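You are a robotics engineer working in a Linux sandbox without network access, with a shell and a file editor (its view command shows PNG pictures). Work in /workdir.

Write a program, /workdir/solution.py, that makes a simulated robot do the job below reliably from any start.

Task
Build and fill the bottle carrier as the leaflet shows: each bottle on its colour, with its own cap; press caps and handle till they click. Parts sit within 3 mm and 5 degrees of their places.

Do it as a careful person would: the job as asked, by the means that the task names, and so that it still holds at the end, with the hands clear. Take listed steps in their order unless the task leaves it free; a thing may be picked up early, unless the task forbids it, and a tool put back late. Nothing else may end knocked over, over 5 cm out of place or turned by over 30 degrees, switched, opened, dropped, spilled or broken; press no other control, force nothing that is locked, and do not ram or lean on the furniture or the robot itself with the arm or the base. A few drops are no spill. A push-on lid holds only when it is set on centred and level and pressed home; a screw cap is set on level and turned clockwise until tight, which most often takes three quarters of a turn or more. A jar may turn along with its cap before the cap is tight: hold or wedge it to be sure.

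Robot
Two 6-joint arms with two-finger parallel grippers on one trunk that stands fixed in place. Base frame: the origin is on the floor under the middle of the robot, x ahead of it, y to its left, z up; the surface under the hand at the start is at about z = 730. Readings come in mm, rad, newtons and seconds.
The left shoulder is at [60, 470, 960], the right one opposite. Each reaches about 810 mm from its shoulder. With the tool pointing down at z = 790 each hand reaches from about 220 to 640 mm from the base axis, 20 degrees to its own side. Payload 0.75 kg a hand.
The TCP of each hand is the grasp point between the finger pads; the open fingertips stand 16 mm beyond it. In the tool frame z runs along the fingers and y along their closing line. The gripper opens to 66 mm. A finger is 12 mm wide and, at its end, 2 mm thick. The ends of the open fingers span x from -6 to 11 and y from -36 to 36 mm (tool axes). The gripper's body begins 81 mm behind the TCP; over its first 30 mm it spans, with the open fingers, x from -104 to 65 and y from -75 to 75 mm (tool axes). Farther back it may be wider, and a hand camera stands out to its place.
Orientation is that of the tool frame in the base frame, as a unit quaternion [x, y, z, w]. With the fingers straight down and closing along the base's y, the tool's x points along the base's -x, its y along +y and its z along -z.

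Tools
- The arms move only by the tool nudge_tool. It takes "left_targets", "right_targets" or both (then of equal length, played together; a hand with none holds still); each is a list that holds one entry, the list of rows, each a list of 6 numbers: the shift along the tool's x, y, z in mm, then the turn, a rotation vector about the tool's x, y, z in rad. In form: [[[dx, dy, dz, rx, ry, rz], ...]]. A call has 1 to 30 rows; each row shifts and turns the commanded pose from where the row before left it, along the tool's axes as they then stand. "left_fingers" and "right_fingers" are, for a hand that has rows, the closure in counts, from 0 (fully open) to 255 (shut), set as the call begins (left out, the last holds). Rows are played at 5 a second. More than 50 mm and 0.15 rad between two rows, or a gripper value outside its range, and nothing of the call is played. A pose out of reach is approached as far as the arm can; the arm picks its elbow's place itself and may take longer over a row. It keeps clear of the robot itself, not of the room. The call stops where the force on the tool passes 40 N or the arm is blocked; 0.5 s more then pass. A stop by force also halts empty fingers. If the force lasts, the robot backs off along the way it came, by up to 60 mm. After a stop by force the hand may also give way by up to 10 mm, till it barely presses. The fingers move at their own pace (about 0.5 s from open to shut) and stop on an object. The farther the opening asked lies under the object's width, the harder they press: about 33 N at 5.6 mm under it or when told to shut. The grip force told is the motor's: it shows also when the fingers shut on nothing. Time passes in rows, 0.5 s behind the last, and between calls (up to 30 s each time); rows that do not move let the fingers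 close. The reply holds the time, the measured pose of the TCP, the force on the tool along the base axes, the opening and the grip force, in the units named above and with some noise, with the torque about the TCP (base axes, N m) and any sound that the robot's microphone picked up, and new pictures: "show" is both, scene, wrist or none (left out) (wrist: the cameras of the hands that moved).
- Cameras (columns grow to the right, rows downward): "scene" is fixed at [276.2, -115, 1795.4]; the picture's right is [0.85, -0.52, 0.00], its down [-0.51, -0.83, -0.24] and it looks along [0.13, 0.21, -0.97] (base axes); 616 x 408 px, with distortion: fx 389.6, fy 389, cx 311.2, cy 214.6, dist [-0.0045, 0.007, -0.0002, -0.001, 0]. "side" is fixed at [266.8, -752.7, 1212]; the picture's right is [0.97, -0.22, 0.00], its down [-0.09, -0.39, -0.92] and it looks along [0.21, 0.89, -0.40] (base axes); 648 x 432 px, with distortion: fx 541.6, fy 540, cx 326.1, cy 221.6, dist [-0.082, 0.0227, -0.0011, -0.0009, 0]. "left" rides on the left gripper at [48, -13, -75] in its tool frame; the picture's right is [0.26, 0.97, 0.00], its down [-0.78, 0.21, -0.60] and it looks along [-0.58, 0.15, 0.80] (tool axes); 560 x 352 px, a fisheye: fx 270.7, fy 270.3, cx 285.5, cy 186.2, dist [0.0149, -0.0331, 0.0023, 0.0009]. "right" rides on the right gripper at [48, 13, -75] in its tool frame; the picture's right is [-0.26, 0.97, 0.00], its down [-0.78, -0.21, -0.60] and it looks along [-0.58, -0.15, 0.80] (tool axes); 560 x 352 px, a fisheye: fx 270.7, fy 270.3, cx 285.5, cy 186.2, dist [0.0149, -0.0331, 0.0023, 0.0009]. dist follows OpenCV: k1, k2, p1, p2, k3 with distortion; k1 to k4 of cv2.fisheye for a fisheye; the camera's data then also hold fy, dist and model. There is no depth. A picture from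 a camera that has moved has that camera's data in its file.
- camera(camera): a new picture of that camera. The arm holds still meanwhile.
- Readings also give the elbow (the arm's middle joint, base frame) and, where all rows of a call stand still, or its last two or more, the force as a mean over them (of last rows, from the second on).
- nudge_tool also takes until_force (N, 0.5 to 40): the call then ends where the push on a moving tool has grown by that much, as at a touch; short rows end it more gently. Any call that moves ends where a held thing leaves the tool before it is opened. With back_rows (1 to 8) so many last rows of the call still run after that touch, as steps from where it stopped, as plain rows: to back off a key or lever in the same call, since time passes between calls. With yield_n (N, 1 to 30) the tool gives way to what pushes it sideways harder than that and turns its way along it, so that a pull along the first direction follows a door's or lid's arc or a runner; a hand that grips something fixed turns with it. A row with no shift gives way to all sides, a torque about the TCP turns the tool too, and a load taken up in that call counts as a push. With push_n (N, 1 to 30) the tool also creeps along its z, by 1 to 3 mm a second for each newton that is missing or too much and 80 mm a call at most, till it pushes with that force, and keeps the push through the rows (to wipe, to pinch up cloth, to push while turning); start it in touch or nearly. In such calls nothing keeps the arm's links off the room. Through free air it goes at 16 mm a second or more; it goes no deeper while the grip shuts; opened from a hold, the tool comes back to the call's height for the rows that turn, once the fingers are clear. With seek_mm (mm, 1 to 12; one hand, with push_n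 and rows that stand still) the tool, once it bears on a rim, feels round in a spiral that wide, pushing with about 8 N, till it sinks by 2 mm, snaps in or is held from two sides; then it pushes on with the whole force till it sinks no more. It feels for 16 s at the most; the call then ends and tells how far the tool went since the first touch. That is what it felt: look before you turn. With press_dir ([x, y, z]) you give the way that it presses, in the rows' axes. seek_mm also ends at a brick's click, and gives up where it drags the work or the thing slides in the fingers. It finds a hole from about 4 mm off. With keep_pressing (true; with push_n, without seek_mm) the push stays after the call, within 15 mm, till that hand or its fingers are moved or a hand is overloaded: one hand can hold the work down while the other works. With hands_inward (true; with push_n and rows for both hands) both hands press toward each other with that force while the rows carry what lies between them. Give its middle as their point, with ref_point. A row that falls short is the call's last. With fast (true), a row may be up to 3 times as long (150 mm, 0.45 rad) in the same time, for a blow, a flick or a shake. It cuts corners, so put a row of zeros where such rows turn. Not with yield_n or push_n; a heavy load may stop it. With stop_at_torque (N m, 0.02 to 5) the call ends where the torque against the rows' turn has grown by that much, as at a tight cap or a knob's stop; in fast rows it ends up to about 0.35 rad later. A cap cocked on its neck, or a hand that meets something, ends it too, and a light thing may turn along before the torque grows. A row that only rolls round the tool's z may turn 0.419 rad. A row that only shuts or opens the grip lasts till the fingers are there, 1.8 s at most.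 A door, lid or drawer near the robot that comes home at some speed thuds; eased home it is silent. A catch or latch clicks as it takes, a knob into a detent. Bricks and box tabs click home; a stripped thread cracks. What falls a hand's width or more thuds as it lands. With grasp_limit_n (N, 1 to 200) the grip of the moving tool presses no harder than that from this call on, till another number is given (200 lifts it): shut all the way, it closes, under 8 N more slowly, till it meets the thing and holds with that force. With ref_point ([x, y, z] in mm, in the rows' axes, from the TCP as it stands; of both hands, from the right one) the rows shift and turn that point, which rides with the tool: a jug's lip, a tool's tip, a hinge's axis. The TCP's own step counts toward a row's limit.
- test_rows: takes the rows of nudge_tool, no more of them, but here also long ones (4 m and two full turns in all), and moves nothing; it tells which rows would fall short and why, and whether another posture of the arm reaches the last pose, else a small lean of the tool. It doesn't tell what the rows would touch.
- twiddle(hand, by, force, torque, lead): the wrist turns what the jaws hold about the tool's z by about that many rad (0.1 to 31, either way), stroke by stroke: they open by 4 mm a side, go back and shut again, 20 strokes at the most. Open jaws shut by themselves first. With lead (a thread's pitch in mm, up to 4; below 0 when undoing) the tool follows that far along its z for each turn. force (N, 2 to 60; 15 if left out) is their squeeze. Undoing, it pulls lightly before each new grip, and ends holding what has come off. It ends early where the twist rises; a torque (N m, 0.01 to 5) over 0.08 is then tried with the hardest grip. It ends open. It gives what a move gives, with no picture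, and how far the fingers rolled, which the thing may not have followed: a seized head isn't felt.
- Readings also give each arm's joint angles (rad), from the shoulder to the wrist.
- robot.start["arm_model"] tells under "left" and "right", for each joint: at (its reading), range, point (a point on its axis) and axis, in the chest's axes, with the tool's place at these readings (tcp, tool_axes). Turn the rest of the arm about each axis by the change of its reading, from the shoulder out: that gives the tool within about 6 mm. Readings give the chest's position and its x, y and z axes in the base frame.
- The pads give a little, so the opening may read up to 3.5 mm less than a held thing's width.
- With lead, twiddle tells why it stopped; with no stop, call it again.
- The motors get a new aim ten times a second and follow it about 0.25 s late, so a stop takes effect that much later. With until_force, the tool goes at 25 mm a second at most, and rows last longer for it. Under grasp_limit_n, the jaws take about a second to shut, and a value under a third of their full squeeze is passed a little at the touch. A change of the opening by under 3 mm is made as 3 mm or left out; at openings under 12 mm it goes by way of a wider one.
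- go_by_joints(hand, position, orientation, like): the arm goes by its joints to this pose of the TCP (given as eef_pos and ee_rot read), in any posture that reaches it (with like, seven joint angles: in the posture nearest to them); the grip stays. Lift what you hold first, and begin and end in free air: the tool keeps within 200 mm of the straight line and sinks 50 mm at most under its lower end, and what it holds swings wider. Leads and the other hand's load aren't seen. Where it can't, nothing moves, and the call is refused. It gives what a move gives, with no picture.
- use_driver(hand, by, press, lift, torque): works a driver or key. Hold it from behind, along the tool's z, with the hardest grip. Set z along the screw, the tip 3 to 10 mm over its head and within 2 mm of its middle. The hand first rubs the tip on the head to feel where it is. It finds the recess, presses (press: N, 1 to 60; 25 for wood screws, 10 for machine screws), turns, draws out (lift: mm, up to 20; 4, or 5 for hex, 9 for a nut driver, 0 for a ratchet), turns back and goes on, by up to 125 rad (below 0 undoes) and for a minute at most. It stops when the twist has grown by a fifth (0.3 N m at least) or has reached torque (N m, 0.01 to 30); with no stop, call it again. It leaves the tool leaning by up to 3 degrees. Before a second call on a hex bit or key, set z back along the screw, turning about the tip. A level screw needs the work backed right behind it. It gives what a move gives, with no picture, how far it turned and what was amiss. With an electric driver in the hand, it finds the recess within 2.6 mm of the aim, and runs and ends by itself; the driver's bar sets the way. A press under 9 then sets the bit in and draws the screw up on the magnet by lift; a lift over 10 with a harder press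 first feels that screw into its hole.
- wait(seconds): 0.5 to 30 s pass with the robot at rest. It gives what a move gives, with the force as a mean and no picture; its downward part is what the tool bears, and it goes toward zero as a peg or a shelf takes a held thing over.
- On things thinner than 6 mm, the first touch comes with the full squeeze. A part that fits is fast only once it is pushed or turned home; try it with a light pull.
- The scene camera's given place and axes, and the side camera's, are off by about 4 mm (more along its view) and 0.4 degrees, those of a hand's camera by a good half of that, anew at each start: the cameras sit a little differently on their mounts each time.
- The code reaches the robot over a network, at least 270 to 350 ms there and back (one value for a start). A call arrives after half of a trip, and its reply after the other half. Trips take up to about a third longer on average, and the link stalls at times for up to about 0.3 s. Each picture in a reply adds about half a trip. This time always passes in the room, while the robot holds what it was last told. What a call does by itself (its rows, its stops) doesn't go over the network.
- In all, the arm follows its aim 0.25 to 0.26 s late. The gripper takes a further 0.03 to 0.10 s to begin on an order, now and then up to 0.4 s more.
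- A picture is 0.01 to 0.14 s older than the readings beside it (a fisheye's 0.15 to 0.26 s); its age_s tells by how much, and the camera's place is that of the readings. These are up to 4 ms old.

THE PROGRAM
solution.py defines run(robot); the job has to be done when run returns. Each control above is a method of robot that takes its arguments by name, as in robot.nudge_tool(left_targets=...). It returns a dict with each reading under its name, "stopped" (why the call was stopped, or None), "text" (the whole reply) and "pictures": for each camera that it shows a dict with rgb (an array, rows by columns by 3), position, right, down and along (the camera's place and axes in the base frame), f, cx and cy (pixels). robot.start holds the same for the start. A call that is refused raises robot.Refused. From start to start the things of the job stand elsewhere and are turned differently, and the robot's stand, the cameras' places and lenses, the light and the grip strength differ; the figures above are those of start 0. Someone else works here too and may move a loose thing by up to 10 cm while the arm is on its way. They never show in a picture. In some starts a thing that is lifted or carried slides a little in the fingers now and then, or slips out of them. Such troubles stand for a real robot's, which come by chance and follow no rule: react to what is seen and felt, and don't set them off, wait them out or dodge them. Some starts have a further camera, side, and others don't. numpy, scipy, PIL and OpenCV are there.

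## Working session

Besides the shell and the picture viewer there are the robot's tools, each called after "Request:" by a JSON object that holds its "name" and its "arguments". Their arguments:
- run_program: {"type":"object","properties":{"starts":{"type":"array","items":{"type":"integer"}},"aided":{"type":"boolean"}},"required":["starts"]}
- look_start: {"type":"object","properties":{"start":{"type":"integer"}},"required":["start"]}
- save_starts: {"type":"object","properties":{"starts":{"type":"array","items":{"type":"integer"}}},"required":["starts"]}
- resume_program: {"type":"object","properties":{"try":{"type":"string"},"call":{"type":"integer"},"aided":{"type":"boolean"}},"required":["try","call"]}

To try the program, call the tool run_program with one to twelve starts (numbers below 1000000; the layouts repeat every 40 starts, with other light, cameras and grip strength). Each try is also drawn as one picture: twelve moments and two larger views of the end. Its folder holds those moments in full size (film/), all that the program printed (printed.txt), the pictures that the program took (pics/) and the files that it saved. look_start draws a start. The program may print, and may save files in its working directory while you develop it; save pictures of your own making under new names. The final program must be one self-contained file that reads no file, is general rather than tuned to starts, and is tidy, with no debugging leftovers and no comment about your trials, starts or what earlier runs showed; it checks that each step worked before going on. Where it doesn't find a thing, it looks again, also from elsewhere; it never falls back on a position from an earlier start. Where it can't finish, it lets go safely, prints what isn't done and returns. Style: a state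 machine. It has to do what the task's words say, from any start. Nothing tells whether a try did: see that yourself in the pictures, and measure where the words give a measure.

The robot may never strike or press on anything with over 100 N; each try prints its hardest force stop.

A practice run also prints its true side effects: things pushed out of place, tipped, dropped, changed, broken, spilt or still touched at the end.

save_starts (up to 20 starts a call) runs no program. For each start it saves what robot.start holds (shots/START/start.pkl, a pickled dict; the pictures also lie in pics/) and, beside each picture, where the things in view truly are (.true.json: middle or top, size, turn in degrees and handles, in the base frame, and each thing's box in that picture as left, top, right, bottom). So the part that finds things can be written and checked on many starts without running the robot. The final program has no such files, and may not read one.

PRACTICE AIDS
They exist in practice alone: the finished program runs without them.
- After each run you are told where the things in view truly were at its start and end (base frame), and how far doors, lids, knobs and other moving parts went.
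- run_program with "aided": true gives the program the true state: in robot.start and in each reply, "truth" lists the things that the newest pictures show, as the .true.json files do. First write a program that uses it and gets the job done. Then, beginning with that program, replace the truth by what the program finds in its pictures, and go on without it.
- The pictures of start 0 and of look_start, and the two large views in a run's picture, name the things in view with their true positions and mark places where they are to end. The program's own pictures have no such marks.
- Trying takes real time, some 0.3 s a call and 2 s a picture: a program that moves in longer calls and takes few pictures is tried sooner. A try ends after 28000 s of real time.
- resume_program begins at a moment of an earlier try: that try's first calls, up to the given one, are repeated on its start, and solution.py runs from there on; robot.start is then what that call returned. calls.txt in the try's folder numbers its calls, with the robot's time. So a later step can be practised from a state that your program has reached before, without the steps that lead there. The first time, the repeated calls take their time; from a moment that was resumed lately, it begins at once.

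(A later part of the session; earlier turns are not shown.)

View /tmp/m.png

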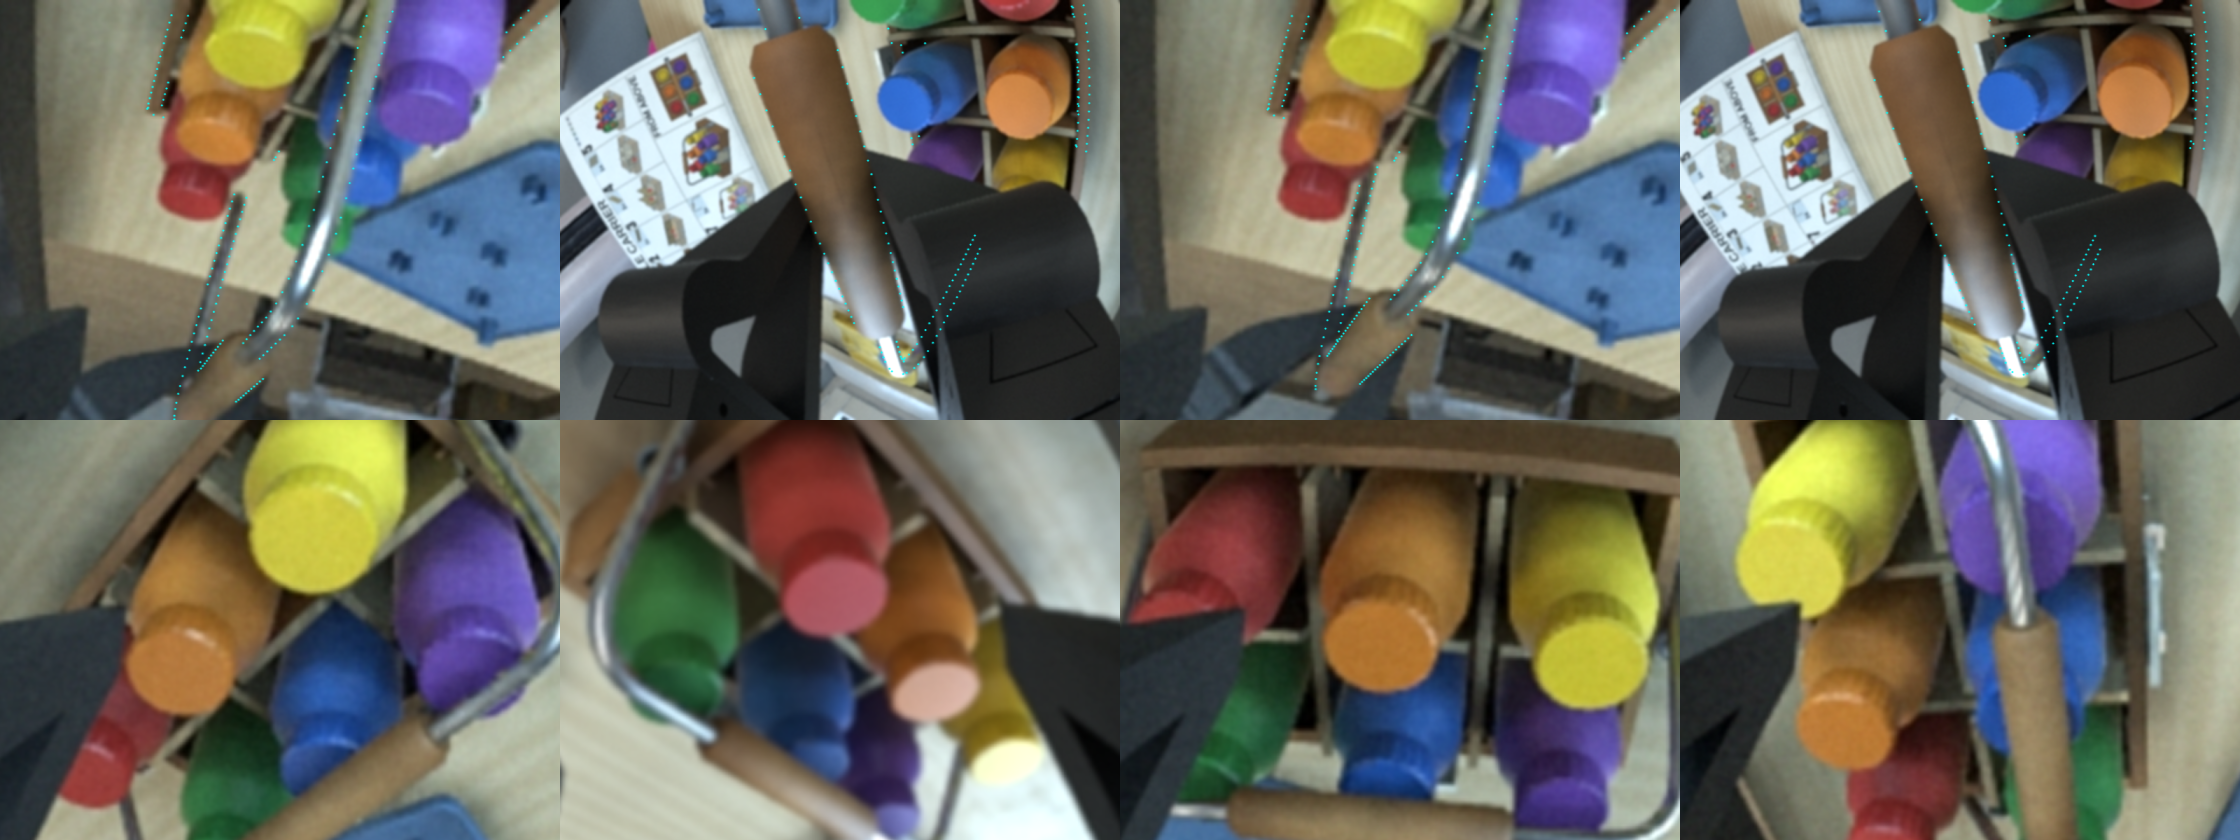

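```bash
cd /workdir; wc -l src/*.py; cat src/i_job.py
```

```text
   118 src/a_geometry.py
   304 src/b_shapes.py
   353 src/c_belief.py
   413 src/d_arm.py
   297 src/e_parts.py
   146 src/f_search.py
   226 src/g_scene.py
   197 src/h_plan.py
   425 src/i_job.py
  2479 total


# ---------------------------------------------------------------------------------------------------- the job

class Job(Planner):
    """The state machine. Each state is a method that returns the name of the next.

    To begin:       wake, orient, survey, draw (as often as needed), calibrate, choose
    For each part:  choose, grasp, [hand_over], carry, insert, [centre], release, check, [press, check], choose
    To end:         choose, inspect, choose, finish, report
    On a setback:   recover, [put_down], locate, [check], choose; or abandon, finish, report
    """

    MOST_SETBACKS, MOST_ATTEMPTS, MOST_PULLS = 25, 7, 6

    def __init__(self, robot):
        super().__init__(robot, self.hear)
        self.leaflet = [self.boards[:1], self.boards[1:3], self.boards[3:], self.bottles, self.caps, [self.handle]]
        self.part = None
        self.pulls = self.setbacks = 0
        self.inspected = False
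        self.state = "wake"

    def run(self):
        while self.state:
            self.step()

    def step(self):
        """Runs one state. Whatever goes wrong in it, the hands are got out of it safely."""
        try:
            self.state = getattr(self, self.state)()
        except Exception as setback:
            print(f"{self.state}: {setback}")
            self.setbacks += 1
            ending = {"abandon": "finish", "finish": "report", "report": None}
            self.state = ending.get(self.state, "recover" if self.setbacks < self.MOST_SETBACKS else "abandon")

    def hear(self, text):
        """Notes whether the part in work has clicked home or popped off again."""
        sounds = re.findall(r"\b(snap|click|pop)", text)
        if sounds and self.part and self.part.clicks:
            self.part.done = self.part.clicked = sounds[-1] != "pop"

    # ------------------------------------------------------------------------------------------ getting ready

    def wake(self):
        """Learns where each camera sits on its hand, from the fingers in its picture."""
        for arm in self.arms:
            arm.anchor()
            arm.move(arm.raised(arm.pose(), 1000))
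            arm.park()
            arm.fingers(Arm.OPEN)
            self.belief.observe(arm.hand, [arm.view()])
        return "orient"

    def orient(self):
        """Finds the carrier and calibrates both arms on it."""
        stations = [(self.left, (500, 50), -35, 65, 380), (self.left, (560, 150), -20, 60, 330),
                    (self.right, (500, -30), 45, 65, 350), (self.right, (380, 50), 60, 70, 350)]
        for arm, target, *way in stations:
            arm.fellow.park()
            if arm.watch(np.array([*target, TABLE + 20]), *way) and self.search_carrier(arm.view()):
                self.circle_carrier(arm, 300)
                self.circle_carrier(arm.fellow, 300)
                return "survey"
        raise Setback("the carrier is not to be found")

    def survey(self):
        """Finds both trays and all parts, from as many stations as that takes."""
        right = [(490, -240, 25, 78, 420), (500, -220, 0, 65, 350), (480, -320, 0, 75, 400), (520, -140, 30, 65, 380)]
        left = [(540, 330, 0, 70, 400), (480, 270, -25, 70, 400), (380, 330, 0, 88, 400), (380, 200, -50, 80, 380),
                (420, 480, 20, 80, 350), (600, 330, -30, 55, 280), (280, 330, -60, 80, 350), (600, 240, 10, 55, 300)]
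        for arm, stations, things in ((self.right, right, [self.kit]), (self.left, left, self.bottles + self.caps)):
            arm.fellow.park()
            for number, (x, y, *way) in enumerate(stations):
                if number < 2 or not all(thing.known for thing in things):
                    if arm.watch(np.array([x, y, TABLE + 20]), *way):
                        self.take_stock(arm.view())
        return "draw"

    def draw(self):
        """Draws the carrier in by one of its walls, in as many goes as the arms need."""
        carrier, path = self.carrier, self.plan_slide()
        distance, angle = gap(carrier.pose(), path[-1])
        if distance < 18 and angle < 8:
            return "calibrate"
        self.pulls += 1
        if self.pulls > self.MOST_PULLS:
            print("draw: the carrier cannot be drawn in any farther")
            return "calibrate"
        arm, hold, path = self.plan_pull(path)
        arm.fellow.park()
        arm.fingers(40)
        if self.close_in(arm, carrier, hold, STIR) and gap(carrier.pose(), path[0])[0] <= 12:
            arm.fingers(0)
            if arm.grips(WALL):
                carrier.attach(arm.hand)
                for stretch in np.array_split(path[1:], -(-len(path) // 13)):
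                    arm.move(*shift(z=1) @ stretch @ inv(carrier.local), step=20, free=False)
                carrier.attach(None)
            carrier.reset(None, upright(carrier.pose(), TABLE), spread(5, 0.1, 0.05, 3))
            arm.fingers(30)
        arm.back_off(70)
        self.find_carrier(arm)
        return "draw"

    def calibrate(self):
        """Calibrates both arms where they are going to work."""
        for arm in self.arms:
            self.circle_carrier(arm, 210)
        return "choose"

    # ------------------------------------------------------------------------------------------ putting parts in

    def choose(self):
        """Picks the next part in the order of the leaflet, and among equals one that the fingers have room for."""
        steps = [[part for part in step if not (part.done or part.given_up)] for step in self.leaflet]
        waiting = next((step for step in steps if step), [])
        if waiting in ([], [self.handle]) and not self.inspected:
            return "inspect"
        if not waiting:
            return "finish"
        if not all(part.known for part in waiting):
            self.part = next(part for part in waiting if not part.known)
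            return "locate"
        if isinstance(waiting[0], Bottle):
            waiting.sort(key=lambda part: (not part.standing(), -norm(part.pose()[:3, 3] - self.left.shoulder)))
        rooms = {}
        for part in sorted(waiting, key=lambda part: not part.fallen):
            rooms[part] = self.plan_grasp(part)
            if rooms[part] < 0 and part.fallen:
                rooms[part] = self.plan_pick(part)
            if rooms[part] > (0.5 if part.fallen else 2.5):
                break
        self.part = part = max(rooms, key=rooms.get)
        part.attempts += 1
        if rooms[part] >= 0 and part.attempts <= self.MOST_ATTEMPTS:
            return "grasp"
        if isinstance(part, Bottle) and part.standing():
            part.given_up = True
            part.done = part.seated()
            return "choose"
        if part.attempts > self.MOST_ATTEMPTS:
            return "abandon"
        raise Setback(f"there is no room to take the {part.name}")

    def grasp(self):
        """Takes the part and lifts it. A bottle that already stands in its cell is only shifted, and a part that
        can be had only by a thin end is only brought nearer."""
        part, arm = self.part, self.part.arm
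        self.inspected = False
        if arm.side * arm.fellow.pose()[1, 3] > 0:
            arm.fellow.park()
        arm.claim([part.pose() @ part.hold])
        standing = isinstance(part, Bottle) and part.standing() and not part.passing
        if standing:
            self.take_post(part)
        arm.anchor()
        arm.fingers(part.opening())
        if not self.close_in(arm, part, part.hold, part.stir):
            raise Setback(f"the {part.name} is not as it was seen")
        arm.fingers(0)
        if not arm.grips(part.width):
            raise Setback(f"the fingers missed the {part.name}")
        part.lay, part.mishaps = shift(*-part.pose()[:3, 3]) @ part.pose(), 0
        part.taken()
        if standing:
            self.track(part, self.look(*self.arms, skip=[part]), spread(0.3), scales=(1, 8))
            arm.move(part.tool_at(np.eye(4)), free=False)
            return "centre"
        arm.move(shift(z=part.lift) @ arm.pose(), step=20)
        return "put_down" if part.width < part.girth else "hand_over" if part.passing else "carry"

    def hand_over(self):
        """Passes the part to the other hand, which takes it the way it has to go in."""
        part, giver, taker = self.part, self.part.arm, self.part.arm.fellow
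        if not self.track(part, self.look(giver, skip=[part]), part.slide, giver.pads()):
            raise Setback(f"the {part.name} is not seen in the fingers")
        taker.park()
        hold, goal = self.offer(part)
        self.track(part, self.look(giver, skip=[part]), part.slide / 2, giver.pads())
        giver.hand.loosen(spread(2.5, 2.5, 0.5, 0.5))
        taker.anchor()
        taker.fingers(part.girth + part.play)
        if not self.close_in(taker, part, hold, part.shake / 2):
            raise Setback(f"the {part.name} is not as it was seen")
        taker.fingers(0)
        if not taker.grips(part.girth):
            raise Setback(f"the fingers missed the {part.name}")
        giver.fingers(part.opening())
        part.arm, part.hold, part.goal, part.lay = taker, hold, goal, np.eye(4)
        part.width, part.passing = part.girth, False
        part.taken()
        giver.retreat(80)
        giver.park()
        return "carry"

    def carry(self):
        """Takes the part to just over its seat, finding with both cameras how it sits in the fingers."""
        part, arm = self.part, self.part.arm
        arm.claim([part.tool_at(pose) for pose in (*part.looks(), np.eye(4))])
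        for number, pose in enumerate(part.looks()):
            if number == 0:
                arm.travel(arm.raised(part.tool_at(pose), 0))
                self.take_post(part)
                arm.anchor()
            else:
                arm.move(part.tool_at(pose))
            views = self.look(*self.arms, skip=[part, part.home, self.carrier])
            if self.track(self.carrier, views, STIR / 4, enough=0.65) == 0:
                arm.back_off(60)
                self.find_carrier(arm.fellow)
                raise Setback("the carrier was not where it had been")
            if part.home is not self.carrier:
                self.track(part.home, views, spread(0.5), scales=(1,) if number else (1, 3))
            if not self.track(part, views, part.slide / (3 if number else 1), arm.pads()):
                raise Setback(f"the {part.name} is not seen in the fingers")
        if isinstance(part, Bottle):
            part.local = shift(*arm.bias) @ part.local
        return "insert"

    def insert(self):
        """Lowers the part in short steps, till it is down or bears on something. One that strays from its line or
        stops before it is safely in is raised for another go."""
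        def halted():
            return arm.miss()[2] >= 2.2

        part, arm = self.part, self.part.arm
        first, *way = part.way_in()
        foot = part.local[:3, 3]
        arm.settle(part.tool_at(first), 0.8, foot)
        for pose in way:
            for push in part.pushes:
                above_rim = part.height() > part.rim
                if above_rim and not push:
                    arm.steer(foot)
                arm.drive(part.tool_at(pose), push=push)
                at_rim = above_rim and (part.height() < part.rim + 2 or halted())
                if at_rim and norm(arm.miss(foot)[:2]) > part.capture + 0.4 * part.strays:
                    part.strays += 1
                    arm.move(part.tool_at(part.looks()[-1]))
                    return "insert"
                if not halted() or part.height() < part.rest:
                    break
            if halted() and arm.force > 7 or part.height() < part.rest:
                break
        if part.height() > part.inside and part.mishaps < 3:
            part.mishaps += 1
            arm.move(part.tool_at(part.looks()[-1]))
            return "carry"
        if isinstance(part, Bottle) and part.height() < part.inside:
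            return "centre"
        if push:
            arm.unload()
        return "release"

    def centre(self):
        """Slides a bottle on the floor of its cell to the middle of its dot."""
        part, arm, push = self.part, self.part.arm, 0
        for attempt in range(8):
            *aside, height = part.error()[:3, 3]
            if norm(aside) < 0.6 + 0.12 * attempt and height < 1.2 + 0.15 * attempt:
                break
            push += 2 if height > 1.2 and push < 8 else 0
            arm.steer(part.local[:3, 3])
            arm.drive(part.tool_at(np.eye(4)), push=push)
        return "release"

    def release(self):
        """Lets the part go. Where a bottle then stands tells how far the cameras misjudge one in the fingers."""
        part, arm = self.part, self.part.arm
        expected = part.error()[:2, 3]
        part.let_go()
        arm.fingers(part.ajar())
        arm.back_off(60)
        self.review(part)
        if isinstance(part, Bottle) and part.standing() and part.attempts == 1:
            surprise = (inv(arm.pose()) @ self.carrier.pose())[:3, :2] @ (part.error()[:2, 3] - expected)
            arm.bias += np.clip(surprise, -1.5, 1.5) * [0.6, 0.3, 0]
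        return "check"

    def check(self):
        """A part is done when it has clicked or, if it has no click, when it is seen in its seat."""
        part = self.part
        part.done = part.clicked if part.clicks else part.seated()
        if not part.done and part.entered() and part.presses < 2 * part.attempts:
            return "press"
        if isinstance(part, Cap):
            part.home.done = part.home.seated()
        return "choose"

    def press(self):
        """Presses on the middle of the part, harder and harder till it clicks. Of a part that has no click, the
        fingertips tell how far it has gone down."""
        part, arm = self.part, self.part.arm
        part.presses += 1
        arm.fingers(part.pressing_width)
        aim = self.plan_press(part)
        arm.travel(shift(z=25) @ aim)
        arm.settle(shift(z=7) @ aim, 1)
        for push in range(0, 56 if part.clicks else 20, 4):
            arm.drive(shift(z=-1) @ aim, push=push)
            aim[2, 3] = min(aim[2, 3], arm.pose()[2, 3])
            if part.clicked or arm.force > 32:
                break
        arm.unload()
        if part.clicked:
            part.reset(part.home, part.goal, part.shake / 10)
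        elif part.clicks:
            part.loosen(part.shake / 2)
        else:
            sunk = apply(part.pose(), (0, 0, part.top)) - apply(arm.pose(), FINGERTIPS)
            part.local = shift(z=-sunk[2]) @ part.local
            part.let_go()
        arm.back_off(55)
        self.review(part)
        return "check"

    def inspect(self):
        """Looks at the filled carrier from both sides, and has what is off its place put right."""
        target = apply(self.carrier.pose(), (0, 0, 70))
        for bottle in self.bottles:
            bottle.loosen(bottle.shake / 2)
        for arm in self.arms:
            if arm.peer(target, 0, 60, 230):
                view = arm.view()
                self.track(self.carrier, [view], STIR / 2)
                for bottle in self.bottles:
                    self.track(bottle, [view], bottle.shake / 5, scales=(1,))
        for bottle in self.bottles:
            bottle.done = bottle.seated()
        self.inspected = True
        return "choose"

    # ------------------------------------------------------------------------------------------ setbacks

    def recover(self):
        """Gets the hands out of what went wrong, and goes on with the part if it is still in the fingers."""
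        part = self.part
        if part and part.held():
            arm = part.arm
            if part.clicked:
                return "release"
            if part.passing and arm.fellow.cramped():
                arm.fellow.fingers(Arm.OPEN)
                arm.fellow.retreat(70)
            if arm.grips(part.width):
                part.mishaps += 1
                if not part.passing:
                    arm.back_off(np.clip(part.lift - part.height(), 0, part.lift))
                return "put_down" if part.mishaps > 2 else "hand_over" if part.passing else "carry"
            part.parent, part.local, part.fallen = None, None, True
            arm.back_off(70)
        elif part and part.parent is part.home:
            part.fallen = True
        if self.carrier.parent:
            self.carrier.attach(None)
        for arm in self.arms:
            if arm.cramped():
                arm.fingers(min(Arm.OPEN, arm.width + 12))
                arm.back_off(70)
        return "orient" if part is None else "choose" if part.clicked else "locate"

    def locate(self):
        """Looks for a part that is not where it should be, first round that place and then everywhere. One that has
        fallen may have upset others."""
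        part = self.part
        places = [part.middle()[:2]] if part.known else [part.arm.pose()[:2, 3]] if part.arm else []
        places += [(500, 300), (330, 20), (500, -250), (330, 450), (580, -20), (330, -400)]
        for place, swing in product(places, (0, 50, -50)):
            target = np.array([*place, TABLE + 20])
            if not (views := self.look_over(part, target, swing, 330)):
                continue
            for view in views:
                self.take_stock(view)
            shown = [view for view in views if part.known and self.belief.exposure(part, view) > 0.4]
            least = 0.7 if part.fallen or part.attempts > 1 else 0
            there = (shown and (self.track(part, shown, STIR / 4, scales=(1,)) or 0) > least
                     or part.fallen and self.landed(part, views, 0.8))
            if there or self.rummage(part, views, target, 240):
                for other in self.parts:
                    if part.fallen and other.known and not other.done and any(self.missing(other, v) for v in views):
                        self.rummage(other, views, other.middle(), 140)
                if there or self.examine(part):
                    if not part.entered():
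                        return "choose"
                    part.let_go()
                    return "check"
        return "abandon"

    def put_down(self):
        """Sets the part in the fingers down on the table, to take it afresh."""
        part, arm = self.part, self.part.arm
        spot = self.plan_rest(part)
        arm.travel(shift(z=40) @ spot)
        arm.settle(shift(z=5) @ spot, 3)
        arm.drive(shift(z=-1) @ spot, push=2)
        part.attach(None)
        part.loosen(part.shake)
        part.fallen = True
        arm.fingers(part.opening())
        arm.back_off(70)
        return "locate"

    # ------------------------------------------------------------------------------------------ the end

    def abandon(self):
        """Gives the job up, with nothing left in the fingers."""
        if self.part and self.part.held() and self.part.arm.grips(self.part.width):
            self.put_down()
        return "finish"

    def finish(self):
        """Takes the hands clear. The first may have had to wait for the second."""
        for arm in (*self.arms, self.left):
            arm.park()
        return "report"

    def report(self):
        missing = [part.name for part in self.parts if not part.done]
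        print("Not done: " + ", ".join(missing) if missing else "The carrier is built and filled.")


def run(robot):
    Job(robot).run()
```

```bash
cd /workdir; cat src/h_plan.py src/e_parts.py
```

```text
# ---------------------------------------------------------------------------------------------------- planning

WORK_PLACE = np.array([305.0, 24.0])  # the patch of the table that both arms reach with ease


class Planner(Scene):
    """Chooses ways, holds and posts for the cameras that keep clear of all that is in the scene."""

    def table_map(self, corner, step):
        """For each cell of a map of the table, the distance to the nearest thing other than the carrier."""
        cells = corner + np.stack(np.meshgrid(np.arange(0, 800, step), np.arange(0, 900, step)), -1)
        points = np.c_[cells.reshape(-1, 2), np.full(cells.size // 2, TABLE + 10)]
        skip = self.carrier, *self.left.limbs, *self.right.limbs
        free = (self.belief.distance(points, skip) >= 3).reshape(cells.shape[:2]).astype(np.uint8)
        return step * (cv2.distanceTransform(free, cv2.DIST_L2, 5) - cv2.distanceTransform(1 - free, cv2.DIST_L2, 5))

    def plan_slide(self):
        """Poses along which the carrier slides, clear of the other things, to where both arms reach it."""
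        corner, step = np.array([100.0, -400.0]), 4.0
        room = self.table_map(corner, step)
        outline = np.array([complex(x, y) for x, y, _ in field((-102, 102), (-72, 72), 0, (9, 7))]
                           + [120, -120, -28 - 81j, 28 - 81j])
        pose = self.carrier.pose()
        start = np.array([*pose[:2, 3], heading(pose[:3, 0])])
        blend = np.array([np.interp(np.linspace(0, 3, 37), range(4), knot) for knot in np.eye(4)]).T
        best = np.inf, None
        for goal_yaw in start[2] + wrap(np.array([-90, 90]) - start[2]):
            mean = np.linspace(start, [*WORK_PLACE, goal_yaw], 4)
            width = np.array([(0, 0, 0), (50, 50, 30), (50, 50, 30), (12, 25, 2)], float)
            for _ in range(14):
                draws = mean + width * self.belief.random.standard_normal((400, 4, 3))
                paths = blend @ draws
                feet = paths[..., :1] + 1j * paths[..., 1:2] + np.exp(1j * np.radians(paths[..., 2:])) * outline
                gaps = sample(room, (np.stack([feet.real, feet.imag], -1).reshape(400, -1, 2) - corner) / step)
                crowding = np.maximum(0, 24 - gaps.reshape(feet.shape).min(2)) ** 2
                cost = (norm(np.diff(draws, axis=1) * [1, 1, 1.5], axis=2).sum(1) + 4 * crowding.mean(1)
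                        + crowding.max(1) + 2 * crowding[:, -1] + 10 * np.maximum(0, 216 - feet[:, -1, -1].real) ** 2
                        + (((draws[:, -1] - [*WORK_PLACE, goal_yaw]) / [1.5, 2.5, 0.3]) ** 2).sum(1))
                elite = draws[np.argsort(cost)[:25]]
                mean, width = elite.mean(0), 0.7 * elite.std(0) + 0.4 * width
                if cost.min() < best[0]:
                    best = cost.min(), paths[cost.argmin()]
        return [shift(x, y, TABLE) @ turn("z", yaw) for x, y, yaw in best[1]]

    def plan_pull(self, path):
        """The arm and the hold on a wall that take the carrier farthest along a path, and that part of the path."""
        spots = [(x, y * (WALL_Y + WALL / 2), 0) for x in (-64, 64) for y in (-1, 1)]
        spots += [(x * (WALL_X + WALL / 2), y, 90) for x in (-1, 1) for y in (-36, 36)]
        options = []
        for arm, (x, y, yaw), flip, tilt in product(self.arms, spots, (0, 180), (0, 15, 28, 40, 50)):
            hold = fingertips((x, y, WALL_TOP - 20), yaw + flip, tilt)
            if np.isfinite(arm.strain(path[0] @ hold) + arm.strain(shift(z=50) @ path[0] @ hold)):
                strains, rolls = [], [arm.joints(path[0] @ hold)[5]]
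                for pose in path:
                    rolls.append(arm.joints(pose @ hold)[5])
                    if not np.isfinite(strain := arm.strain(pose @ hold)) or abs(rolls[-1] - rolls[-2]) > 1:
                        break
                    strains.append(strain)
                options.append((len(strains) - tilt / 25 - max(strains), len(strains), arm, hold))
        best = 0, None, None, []
        for merit, count, arm, hold in sorted(options, key=lambda option: -option[0]):
            if merit > best[0]:
                rooms = arm.room([pose @ hold for pose in path[:count]], 40, (self.carrier, *arm.fellow.limbs))
                free = min(np.flatnonzero(rooms < 12), default=count)
                if merit - count + free > best[0]:
                    best = merit - count + free, arm, hold, path[:free]
        if len(best[3]) < 3:
            raise Setback("no wall of the carrier is within reach")
        return best[1:]

    def rate(self, arm, part, base, hold, lift, width, opening, leans=(0,)):
        """For the part at a pose and a hand that closes on it in a hold: the merit, the room and the best of the
        turns that look alike. The arm also has to reach it when it is lifted and leans."""
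        poses = [base @ turn("z", angle) @ hold for angle in part.turns]
        swings = [inv(hold) @ turn("y", lean) @ hold for lean in leans]
        strains = np.array([max(map(arm.strain, (pose, *shift(z=lift) @ pose @ swings))) for pose in poses])
        rooms = np.full(len(poses), -np.inf)
        within = np.flatnonzero(np.isfinite(strains))
        if len(within):
            skip = *part.load(), *arm.fellow.limbs
            rooms[within] = arm.room([poses[i] for i in within], opening, skip, opening - width)
        merits = np.minimum(rooms, 0.2 * np.minimum(rooms, 8) + 2.4) - 5 * (rooms < 0) - 1.5 * strains
        choice = np.argmax(merits)
        return merits[choice], rooms[choice], turn("z", part.turns[choice])

    def rate_seat(self, arm, part, hold):
        seat = part.home.pose() @ part.seat
        return self.rate(arm, part, seat, hold, part.entry, part.girth, part.girth + 12, part.leans)

    def plan_grasp(self, part):
        """Chooses the arm, the hold and the turn at the seat that leave the hand room and strain the arm least.
        Returns that room."""
        found = -np.inf, -np.inf
        part.width, part.passing = part.girth, False
        for arm, (cost, hold) in product(self.arms, part.holds):
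            here, room, spin = self.rate(arm, part, part.pose(), hold, part.lift, part.girth, part.opening())
            if here - cost > found[0]:
                there, space, respin = self.rate_seat(arm, part, hold)
                if min(here, there) - cost > found[0]:
                    found = min(here, there) - cost, min(room, space)
                    part.arm, part.hold, part.goal = arm, spin @ hold, part.seat @ respin @ inv(spin)
        return found[1]

    def plan_pick(self, part):
        """Chooses the arm and the hold for a part that lies so that it has to change hands. Returns the room."""
        found = -np.inf, -np.inf
        for arm, (hold, width) in product(self.arms, part.picks):
            opening = min(Arm.OPEN, width + part.play)
            merit, room, spin = self.rate(arm, part, part.pose(), hold, part.lift, width, opening)
            grasp = part.pose() @ spin @ hold
            merit += slant(grasp) / 40 - 4 * (width < part.girth)
            if room >= 0 and merit > found[0]:
                way = [short_of(grasp, distance) for distance in (20, 40, 60, 75)]
                if arm.room(way, opening, (*part.load(), *arm.fellow.limbs)).min() >= 0:
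                    found = merit, room
                    part.arm, part.hold, part.width, part.passing = arm, spin @ hold, width, True
        return found[1]

    def plan_takeover(self, part):
        """The holds, each with its goal, in which the other hand has most room to take the part and to put it in."""
        giver, taker = part.arm, part.arm.fellow
        hand = [(gripper_shape(part.girth + part.play, part.play), np.eye(4))]
        others = [body for body in self.belief.solids() if body is not giver.hand]
        options = []
        for cost, hold in part.holds:
            there, space, respin = self.rate_seat(taker, part, hold)
            for spin in (turn("z", angle) for angle in part.turns if space > 0):
                way = [part.pose() @ spin @ hold @ shift(z=-back) for back in (0, 25, 50, 75)]
                if (room := self.belief.clearance(hand, way, others).min()) > 2:
                    options.append((min(room, 10) / 2 + there - cost, spin @ hold, part.seat @ respin @ inv(spin)))
        return sorted(options, key=lambda option: -option[0])[:16]

    def offer(self, part):
        """Holds the part out where the other arm reaches it with ease. Returns that arm's hold and goal."""
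        giver, taker = part.arm, part.arm.fellow
        takeovers, options = self.plan_takeover(part), []
        draws = self.belief.random.uniform((360, -90, 930, -20, 0, -180), (520, 90, 1200, 140, 105, 180), (1200, 6))
        for *point, yaw, tilt, roll in draws:
            pose = pointing(point, -giver.side * yaw, tilt) @ turn("z", roll)
            if (strain := giver.strain(pose)) < 1.5:
                for merit, hold, goal in takeovers:
                    grasp = pose @ part.local @ hold
                    if (other := taker.strain(grasp)) < 1.5:
                        other = max(other, taker.strain(grasp @ shift(z=-75)))
                        options.append((merit - 2 * (strain + other), pose, hold, goal))
        for merit, pose, hold, goal in sorted(options, key=lambda option: -option[0])[:30]:
            with giver.imagine(pose):
                way = [part.pose() @ hold @ shift(z=-back) for back in (0, 75)]
                free = np.isfinite(merit) and taker.room(way, Arm.OPEN, (*part.load(), giver.hand)).min() > 30
            if free and giver.go(pose):
                return hold, goal
        raise Setback(f"the {part.name} cannot change hands")

    def take_post(self, part):
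        """Sends the other arm to watch the part's seat from the side, clear of the arm that works there."""
        worker, watcher = part.arm, part.arm.fellow
        stops = [part.tool_at(pose) for pose in (*part.looks(), np.eye(4))]
        target = apply(part.place() @ part.looks()[-1], part.shape.skin.mean(0))
        posts = [watcher.facing(target, *way) for way in product(range(-180, 180, 20), (22, 36, 50), (190, 250, 310))]
        posts = [watcher.pose()] + [post for post in posts if watcher.strain(post) < 1.5]
        rooms = watcher.room(posts, Arm.OPEN)
        for stop in (shift(z=70) @ stops[0], *stops):
            with worker.imagine(stop):
                rooms = np.minimum(rooms, watcher.room(posts, Arm.OPEN))
        merits = np.full(len(posts), -np.inf)
        with worker.imagine(stops[-2]):
            for i in np.flatnonzero(rooms > 30):
                with watcher.imagine(posts[i]):
                    sights = [target - arm.camera.pose()[:3, 3] for arm in self.arms]
                    merits[i] = (2 * self.belief.exposure(part, watcher.eye) + norm(np.cross(*unit(np.array(sights))))
                                 + self.belief.exposure(part.home, watcher.eye) + 0.4 * (i == 0)
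                                 - norm(target - watcher.camera.pose()[:3, 3]) / 250 - watcher.strain(posts[i]) / 4)
        if any(i == 0 or watcher.go(posts[i]) for i in np.argsort(-merits)[:6] if np.isfinite(merits[i])):
            watcher.fingers(Arm.OPEN)
        elif not watcher.park() and rooms[0] < 10:
            raise Setback(f"the {watcher.name} arm cannot get out of the way")

    def plan_press(self, part):
        """The pose of the hand with its fingertips on the middle of the part's top."""
        def cost(pose):
            return arm.strain(pose) + (180 - slant(pose)) / 10 + gap(pose, arm.pose())[1] / 200

        arm, top = part.arm, apply(part.pose(), (0, 0, part.top))
        yaws = range(-180, 180, 15) if isinstance(part, Round) else heading(part.pose()[:3, 1]) + np.array([0, 180])
        return min((fingertips(top, yaw, tilt) for tilt in (0, 6, 12, 18) for yaw in yaws), key=cost)

    def plan_rest(self, part):
        """The pose of the hand that sets the part on a free spot of the table, lying as it did before."""
        arm, height = part.arm, TABLE - apply(part.lay, part.shape.skin)[:, 2].min()
        spots = grid((260, 600), (-440, 450), 40, [height], range(0, 360, 30)) @ part.lay @ inv(part.local)
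        spots = [spot for spot in spots if arm.strain(spot) < 1]
        if not spots:
            raise Setback(f"there is no place to put the {part.name} down")
        rooms = arm.room(shift(z=40) @ spots, None, arm.fellow.limbs)
        return spots[np.argmax(np.minimum(rooms, 40) - [arm.strain(spot) for spot in spots])]


# ---------------------------------------------------------------------------------------------------- parts

def ranked(holds, cost=0.0):
    """Holds in the order of preference, each with its cost."""
    return [(cost + 0.1 * rank, hold) for rank, hold in enumerate(holds)]


class Part(Body):
    """A thing to be put in. Its seat is a pose on its home, and its looks and its way in are relative to the seat.
    On that way it may bear on something from the height rim on, is safely in below inside, and is down below rest.

    Holds are the poses of a hand in which the part can be put in. Rests are the ways it may lie after a fall, each
    with its headings, and picks are the holds, each with its width, in which it is then picked up for the other hand.
    """

    turns = leans = (0,)
    clicks = False
    pushes, rest, capture = (0, 4, 8), 1.0, np.inf
    lift, entry = 40.0, 80.0
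    stir, shake = spread(2, 0.3, 0.6, 1), spread(1.5, 1.5, 2, 1)
    slide = np.array([1.5, 0.5, 1.5, *np.radians([1.5, 3, 1])])

    def __init__(self, belief, name, shape, home, seat):
        super().__init__(belief, name, shape)
        self.home, self.seat, self.goal, self.width = home, seat, seat, self.girth
        self.arm = self.hold = self.lay = None
        self.done = self.given_up = self.clicked = self.passing = self.fallen = False
        self.attempts = self.mishaps = self.presses = self.strays = 0

    def ajar(self):
        return min(Arm.OPEN, self.width + 12)

    def opening(self):
        return self.ajar() if self.parent is self.home else min(Arm.OPEN, self.width + self.play)

    def held(self):
        return self.arm is not None and self.parent is self.arm.hand

    def taken(self):
        """Has the belief leave the part in the fingers that have just shut on it."""
        self.attach(self.arm.hand)
        self.loosen(self.shake / 2, self.arm.pads())

    def place(self):
        return self.home.pose() @ self.goal

    def tool_at(self, pose):
        """The pose of the hand that has the part at this pose relative to its seat."""
        return self.place() @ pose @ inv(self.local)

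    def error(self):
        """The part's pose relative to its seat, in the nearest of the turns that look alike."""
        error = inv(self.home.pose() @ self.seat) @ self.pose()
        return error @ turn("z", min(self.turns, key=lambda angle: abs(wrap(heading(error[:3, 0]) + angle))))

    def height(self):
        return self.error()[2, 3]

    def seated(self):
        error = self.error()
        *aside, above = apply(error, (0, 0, 0.6 * self.top)) - [0, 0, 0.6 * self.top]
        return norm(aside) < 2.8 and abs(above) < 2 and gap(error, np.eye(4))[1] < 5

    def entered(self):
        """Whether the part is so far in that a push would bring it home."""
        error = self.error()
        return norm(error[:2, 3]) < 4.5 and error[2, 3] < self.inside and gap(error, np.eye(4))[1] < 8

    def landings(self):
        """The poses on its home in which the part may end when it is let go over its seat."""
        return [self.goal]

    def let_go(self):
        """Has the belief leave the part where it comes to rest when the fingers open."""
        self.attach(self.home)
        self.loosen(self.shake)


class Board(Part):
    """A divider or the plate. One lower corner goes in first and draws the carrier into line for the other.
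    Its spans are where the fingers take it from edge to edge when it lies flat."""

    turns = (0, 180)
    play, pressing_width = 23.0, 0.0
    rim, drop = WALL_TOP - FLOOR, 16.0
    rests = [(turn("y", pitch) @ turn("x", lean), range(0, 360, 10))
             for pitch, lean in ((0, 90), (0, 60), (0, 120), (0, 28), (0, 152), (0, 0), (30, 90), (-30, 90), (90, 0))]

    def __init__(self, belief, name, shape, home, seat):
        self.half, self.girth, self.top = shape.skin.max(0) * [1, 2, 1]
        self.inside, self.leans = self.rim - self.drop, np.degrees([-0.5, 0.5]) * self.drop / self.half
        super().__init__(belief, name, shape, home, seat)
        self.picks = [(shift(x, 0, z) @ turn("x", 90) @ fingertips((0, 0, 0), yaw + flip, tilt, 2.2 - abs(tilt) / 12),
                       width) for x, z, yaw, width in self.spans for flip in (0, 180) for tilt in (0, 15, -15, 30, -30)]
        self.picks += [(fingertips((side * (self.half - 14), 0, z), yaw, tilt), self.girth)
                       for side, z, yaw, tilt in product((-1, 1), (14, self.top - 14), (0, 180), range(0, 360, 30))
                       if (z == 14) == (90 <= tilt <= 270)]

    def leaning(self, offset, height, drop):
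        """The board with its leading corner at this height, shifted that way and so much below the other."""
        lean = turn("y", np.degrees(np.arcsin(drop / 2 / self.half)))
        return shift(self.half + offset, 0, height) @ lean @ shift(-self.half)

    def looks(self):
        return [self.leaning(-2.5, self.top + 12, self.drop), self.leaning(-2.5, self.rim + 9, self.drop)]

    def way_in(self):
        drop, caught = self.drop, self.rim - self.drop / 2
        steps = ((-2.5, self.rim + 4, drop), (-2.5, caught, drop), (1.5, caught, drop), (1.5, caught - 1, drop / 2),
                 (1.4, caught - 4, 0), (1, caught - 11, 0), (0.6, caught / 3, 0), (0.6, 0.5, 0))
        return [self.leaning(*step) for step in steps]

    def landings(self):
        """A board may also stick with one corner in: its lower edge lies on one rim and its side leans on the other."""
        depths = self.rim * np.array([0.4, 0.7, 0.9, 0.99])
        sines = np.sin(np.arcsin(depths / self.half) / 2)
        poses = map(self.leaning, -2 * self.half * sines ** 2, self.rim - depths, 2 * self.half * sines)
        cocked = [turn("z", angle) @ pose @ turn("z", -angle) for pose in poses for angle in (0, 180)]
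        return [self.goal, *self.goal @ cocked]

    def let_go(self):
        if self.entered() and self.height() < 4:
            self.reset(self.home, self.goal, spread(0.8, 1, 1, 0.5))
        else:
            super().let_go()


class LongDivider(Board):
    """In the tray the handle stands close by it, so it is taken near one end, with the hand leaning away."""

    holds = ranked(fingertips((x, 0, 38), 180, tilt) for x, tilt in ((62, 48), (66, 52), (68, 58), (10, 0), (10, 15)))
    spans = [(x, 30, 0, 60) for x in (0, -12, 12, -55, 55, -76, 76)]

    def __init__(self, belief, carrier):
        super().__init__(belief, "long divider", board_shape(186, 5, 60, GROOVES, (53, 31)), carrier, shift(z=FLOOR))


class ShortDivider(Board):
    holds = ranked(fingertips((22, 0, 38), yaw, tilt) for tilt in (0, 10, 20, 30) for yaw in (180, 0))
    spans = [(x, 30, 0, 60) for x in (-24, 24)]

    def __init__(self, belief, carrier, groove):
        super().__init__(belief, "short divider", board_shape(126, 5, 60, (0,), (5, 29)), carrier,
                         shift(groove, 0, FLOOR) @ turn("z", 90))


class Plate(Board):
    """The plate finds its slot by sliding down the wall, with the leading corner turned against it."""

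    rim, drop = 25.0, 10.0
    holds = ranked(fingertips((0, 0, 44), yaw, tilt) for tilt in (0, 10, 20, 30) for yaw in (180, 0))
    spans = [(0, 17, 90, 50)]

    def __init__(self, belief, carrier):
        super().__init__(belief, "name plate", plate_shape(), carrier, shift(0, -74.5, 12))

    @property
    def turns(self):
        return (0, 180) if self.fallen else (0,)

    def looks(self):
        return [shift(y=-3.5 * self.goal[1, 1]) @ pose for pose in super().looks()]

    def way_in(self):
        side, way = self.goal[1, 1], super().way_in()
        skew = shift(self.half - self.mishaps, side * self.mishaps) @ turn("z", 4 * side) @ shift(-self.half)
        return [shift(y=1.5 * side) @ pose for pose in (*skew @ way[:2], *way[2:])]


class Round(Part):
    turns = tuple(range(0, 360, 15))
    stir = spread(2)

    def loosen(self, doubt, axes=None):
        """A turn about the part's own axis makes no difference."""
        super().loosen(doubt, axes)
        spin = self.span.stop - 1
        self.belief.cov[spin] = self.belief.cov[:, spin] = 0

    def error(self):
        error = inv(self.home.pose() @ self.seat) @ self.pose()
        return error @ turn("z", -heading(error[:3, 0]))


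class Bottle(Round):
    girth, play = 50.0, 12.0
    lift, entry = 110.0, 80.0
    pushes, rim, inside = (0, 3), 3.0, 8.0
    shake = spread(1)
    holds = ranked(fingertips((0, 0, height), 0, tilt) for height in (59, 67) for tilt in (0, 8, 14, 18, 22, 26, 30))
    rests = [(np.eye(4), (0,)), *((turn("y", lean), range(0, 360, 15)) for lean in (90, 60, 30))]
    picks = [(fingertips((0, 0, height), 0, side * tilt, 8), 50.0)
             for height, tilt, side in product((32, 18), (90, 75, 105, 60, 120, 135), (1, -1))]

    def __init__(self, belief, colour, carrier):
        super().__init__(belief, colour + " bottle", bottle_shape(colour), carrier, shift(*DOTS[colour], FLOOR))

    def pieces(self):
        return self.load()

    def seated(self):
        """A bottle without its cap has to be nearer to its place, since capping shifts it."""
        slack = (1.4 if len(self.load()) == 1 else 2.2) + 0.2 * self.attempts
        return self.standing() and norm(self.error()[:2, 3]) < (3 if self.given_up else min(slack, 3))

    def standing(self):
        error = self.error()
        return norm(error[:2, 3]) < 9 and abs(error[2, 3]) < 3 and slant(error) < 4

    def entered(self):
        return False

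    def let_go(self):
        self.attach(self.home)
        if abs(self.height()) < 5:
            self.reset(self.home, upright(self.local, FLOOR), self.shake)
        else:
            self.loosen(spread(2, 2, 3))

    def looks(self):
        return [shift(z=75), shift(z=25)]

    def way_in(self):
        return [shift(z=z) for z in (7, 3, 0)]


class Cap(Round):
    girth, play, pressing_width = 2 * CAP_RADIUS, 17.4, 16.0
    clicks = True
    top, entry, rim, inside, rest, capture = CAP_TOP, 45.0, 9.0, 7.5, 5.5, 2.0
    shake = spread(1.2, 1.2, 0.6)
    slide = np.array([1.5, 0.5, 1.5, *np.radians([0.4, 0.7, 0.4])])
    holds = (ranked(fingertips((0, 0, 3.5 + tilt / 10), 0, tilt) for tilt in (0, 6, 12, 18, 24, 30))
             + ranked((fingertips((0, 0, 9 + tilt / 10), 0, tilt) for tilt in (0, 6, 12, 18)), 3.4))
    rests = [(np.eye(4), (0,)), (turn("y", 30), range(0, 360, 45)), (turn("y", 90), range(0, 180, 20))]
    picks = [(fingertips((0, 0, CAP_TOP / 2), 0, tilt, 4), 2 * CAP_RADIUS)
             for tilt in (165, -165, 150, -150, 180, 135, -135, 120, -120, 105, -105, 90, -90, 75, -75)]

    def __init__(self, belief, colour, bottle):
        super().__init__(belief, colour + " cap", cap_shape(colour), bottle, shift(z=96.5))

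    def let_go(self):
        if norm(self.error()[:2, 3]) < 8 and self.height() < self.inside:
            bottle = self.home
            bottle.reset(bottle.home, bottle.local @ shift(*self.error()[:2, 3] / 2), bottle.shake)
            self.reset(bottle, shift(z=1) @ self.seat, spread(0.25, 1, 0.8))
        else:
            super().let_go()

    def mistaken(self, view):
        """Whether the picture shows the cap the other way up than believed, which is then put right. Both ends have
        the same outline, but the top is evenly lit and the hollow is not."""
        sight = unit(apply(inv(self.pose()), view.camera.pose()[:3, 3]) - [0, 0, CAP_TOP / 2])
        end = CAP_TOP * (sight[2] > 0)
        face = apply(self.pose(), np.vstack([circle((0, 0, end), radius, radius + 3) for radius in (3, 7, 10, 13)]))
        pixels = view.pixels(face[self.belief.visible(view, face, self, solid=False)])
        if abs(sight[2]) < 0.6 or len(pixels) < 25:
            return False
        shades, ramp = sample(view.hsv[..., 2], pixels[None])[0], np.c_[pixels, np.ones(len(pixels))]
        hollow = (shades - ramp @ np.linalg.lstsq(ramp, shades)[0]).std() > 0.06 * shades.mean()
        if hollow != (sight[2] > 0):
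            return False
        self.reset(self.parent, self.local @ shift(z=CAP_TOP) @ turn("x", 180), self.shake)
        return True

    def looks(self):
        return [shift(*(-28 * self.hold[:2, 0]), 45), shift(z=22)]

    def way_in(self):
        return [shift(z=z) for z in (17, 13.5, 10.5, 7.5, 4.5, 2)]


class Handle(Part):
    turns = (0, 180)
    girth, play, pressing_width = 18.8, 31.2, 40.0
    clicks = True
    lift, entry, rim, inside, rest, capture = 45.0, 60.0, 23.5, 22.0, 2.0, 3.0
    top = HANDLE_HEIGHT + 9
    shake = spread(1.5, 1.5, 1.5, 1)
    holds = ranked(shift(z=HANDLE_HEIGHT) @ turn("x", side * tilt) @ pointing((0, 0, 3), 0)
                   for tilt in (0, 12, 20, 26, 32, 38) for side in (-1, 1))
    rests = [(turn("x", lean), range(0, 360, 8)) for lean in (88, 68, 108, 45, 0)]
    picks = [(shift(x, 0, HANDLE_HEIGHT) @ turn("x", roll) @ fingertips((0, 0, 0), yaw, tilt, 6 - abs(tilt) / 12), 18.8)
             for tilt, roll, x, yaw in product((0, 20, -20), (90, 105, 75, 60), (-38, 38), (0, 180))]
    picks += [(shift(x, 0, z) @ turn("x", 90) @ fingertips((0, 0, 0), yaw, tilt, 3 - abs(tilt) / 12), 7.4)
              for tilt, z, x, yaw in product((0, 25, -25), (105, 70), (-SOCKET_X, SOCKET_X), (90, -90))]

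    def __init__(self, belief, carrier):
        super().__init__(belief, "handle", handle_shape(), carrier, shift(z=24.3))

    def looks(self):
        return [shift(z=56), shift(z=38)]

    def way_in(self):
        return [shift(z=z) for z in (32, 27, 23, 18, 12, 6, 1)]
```

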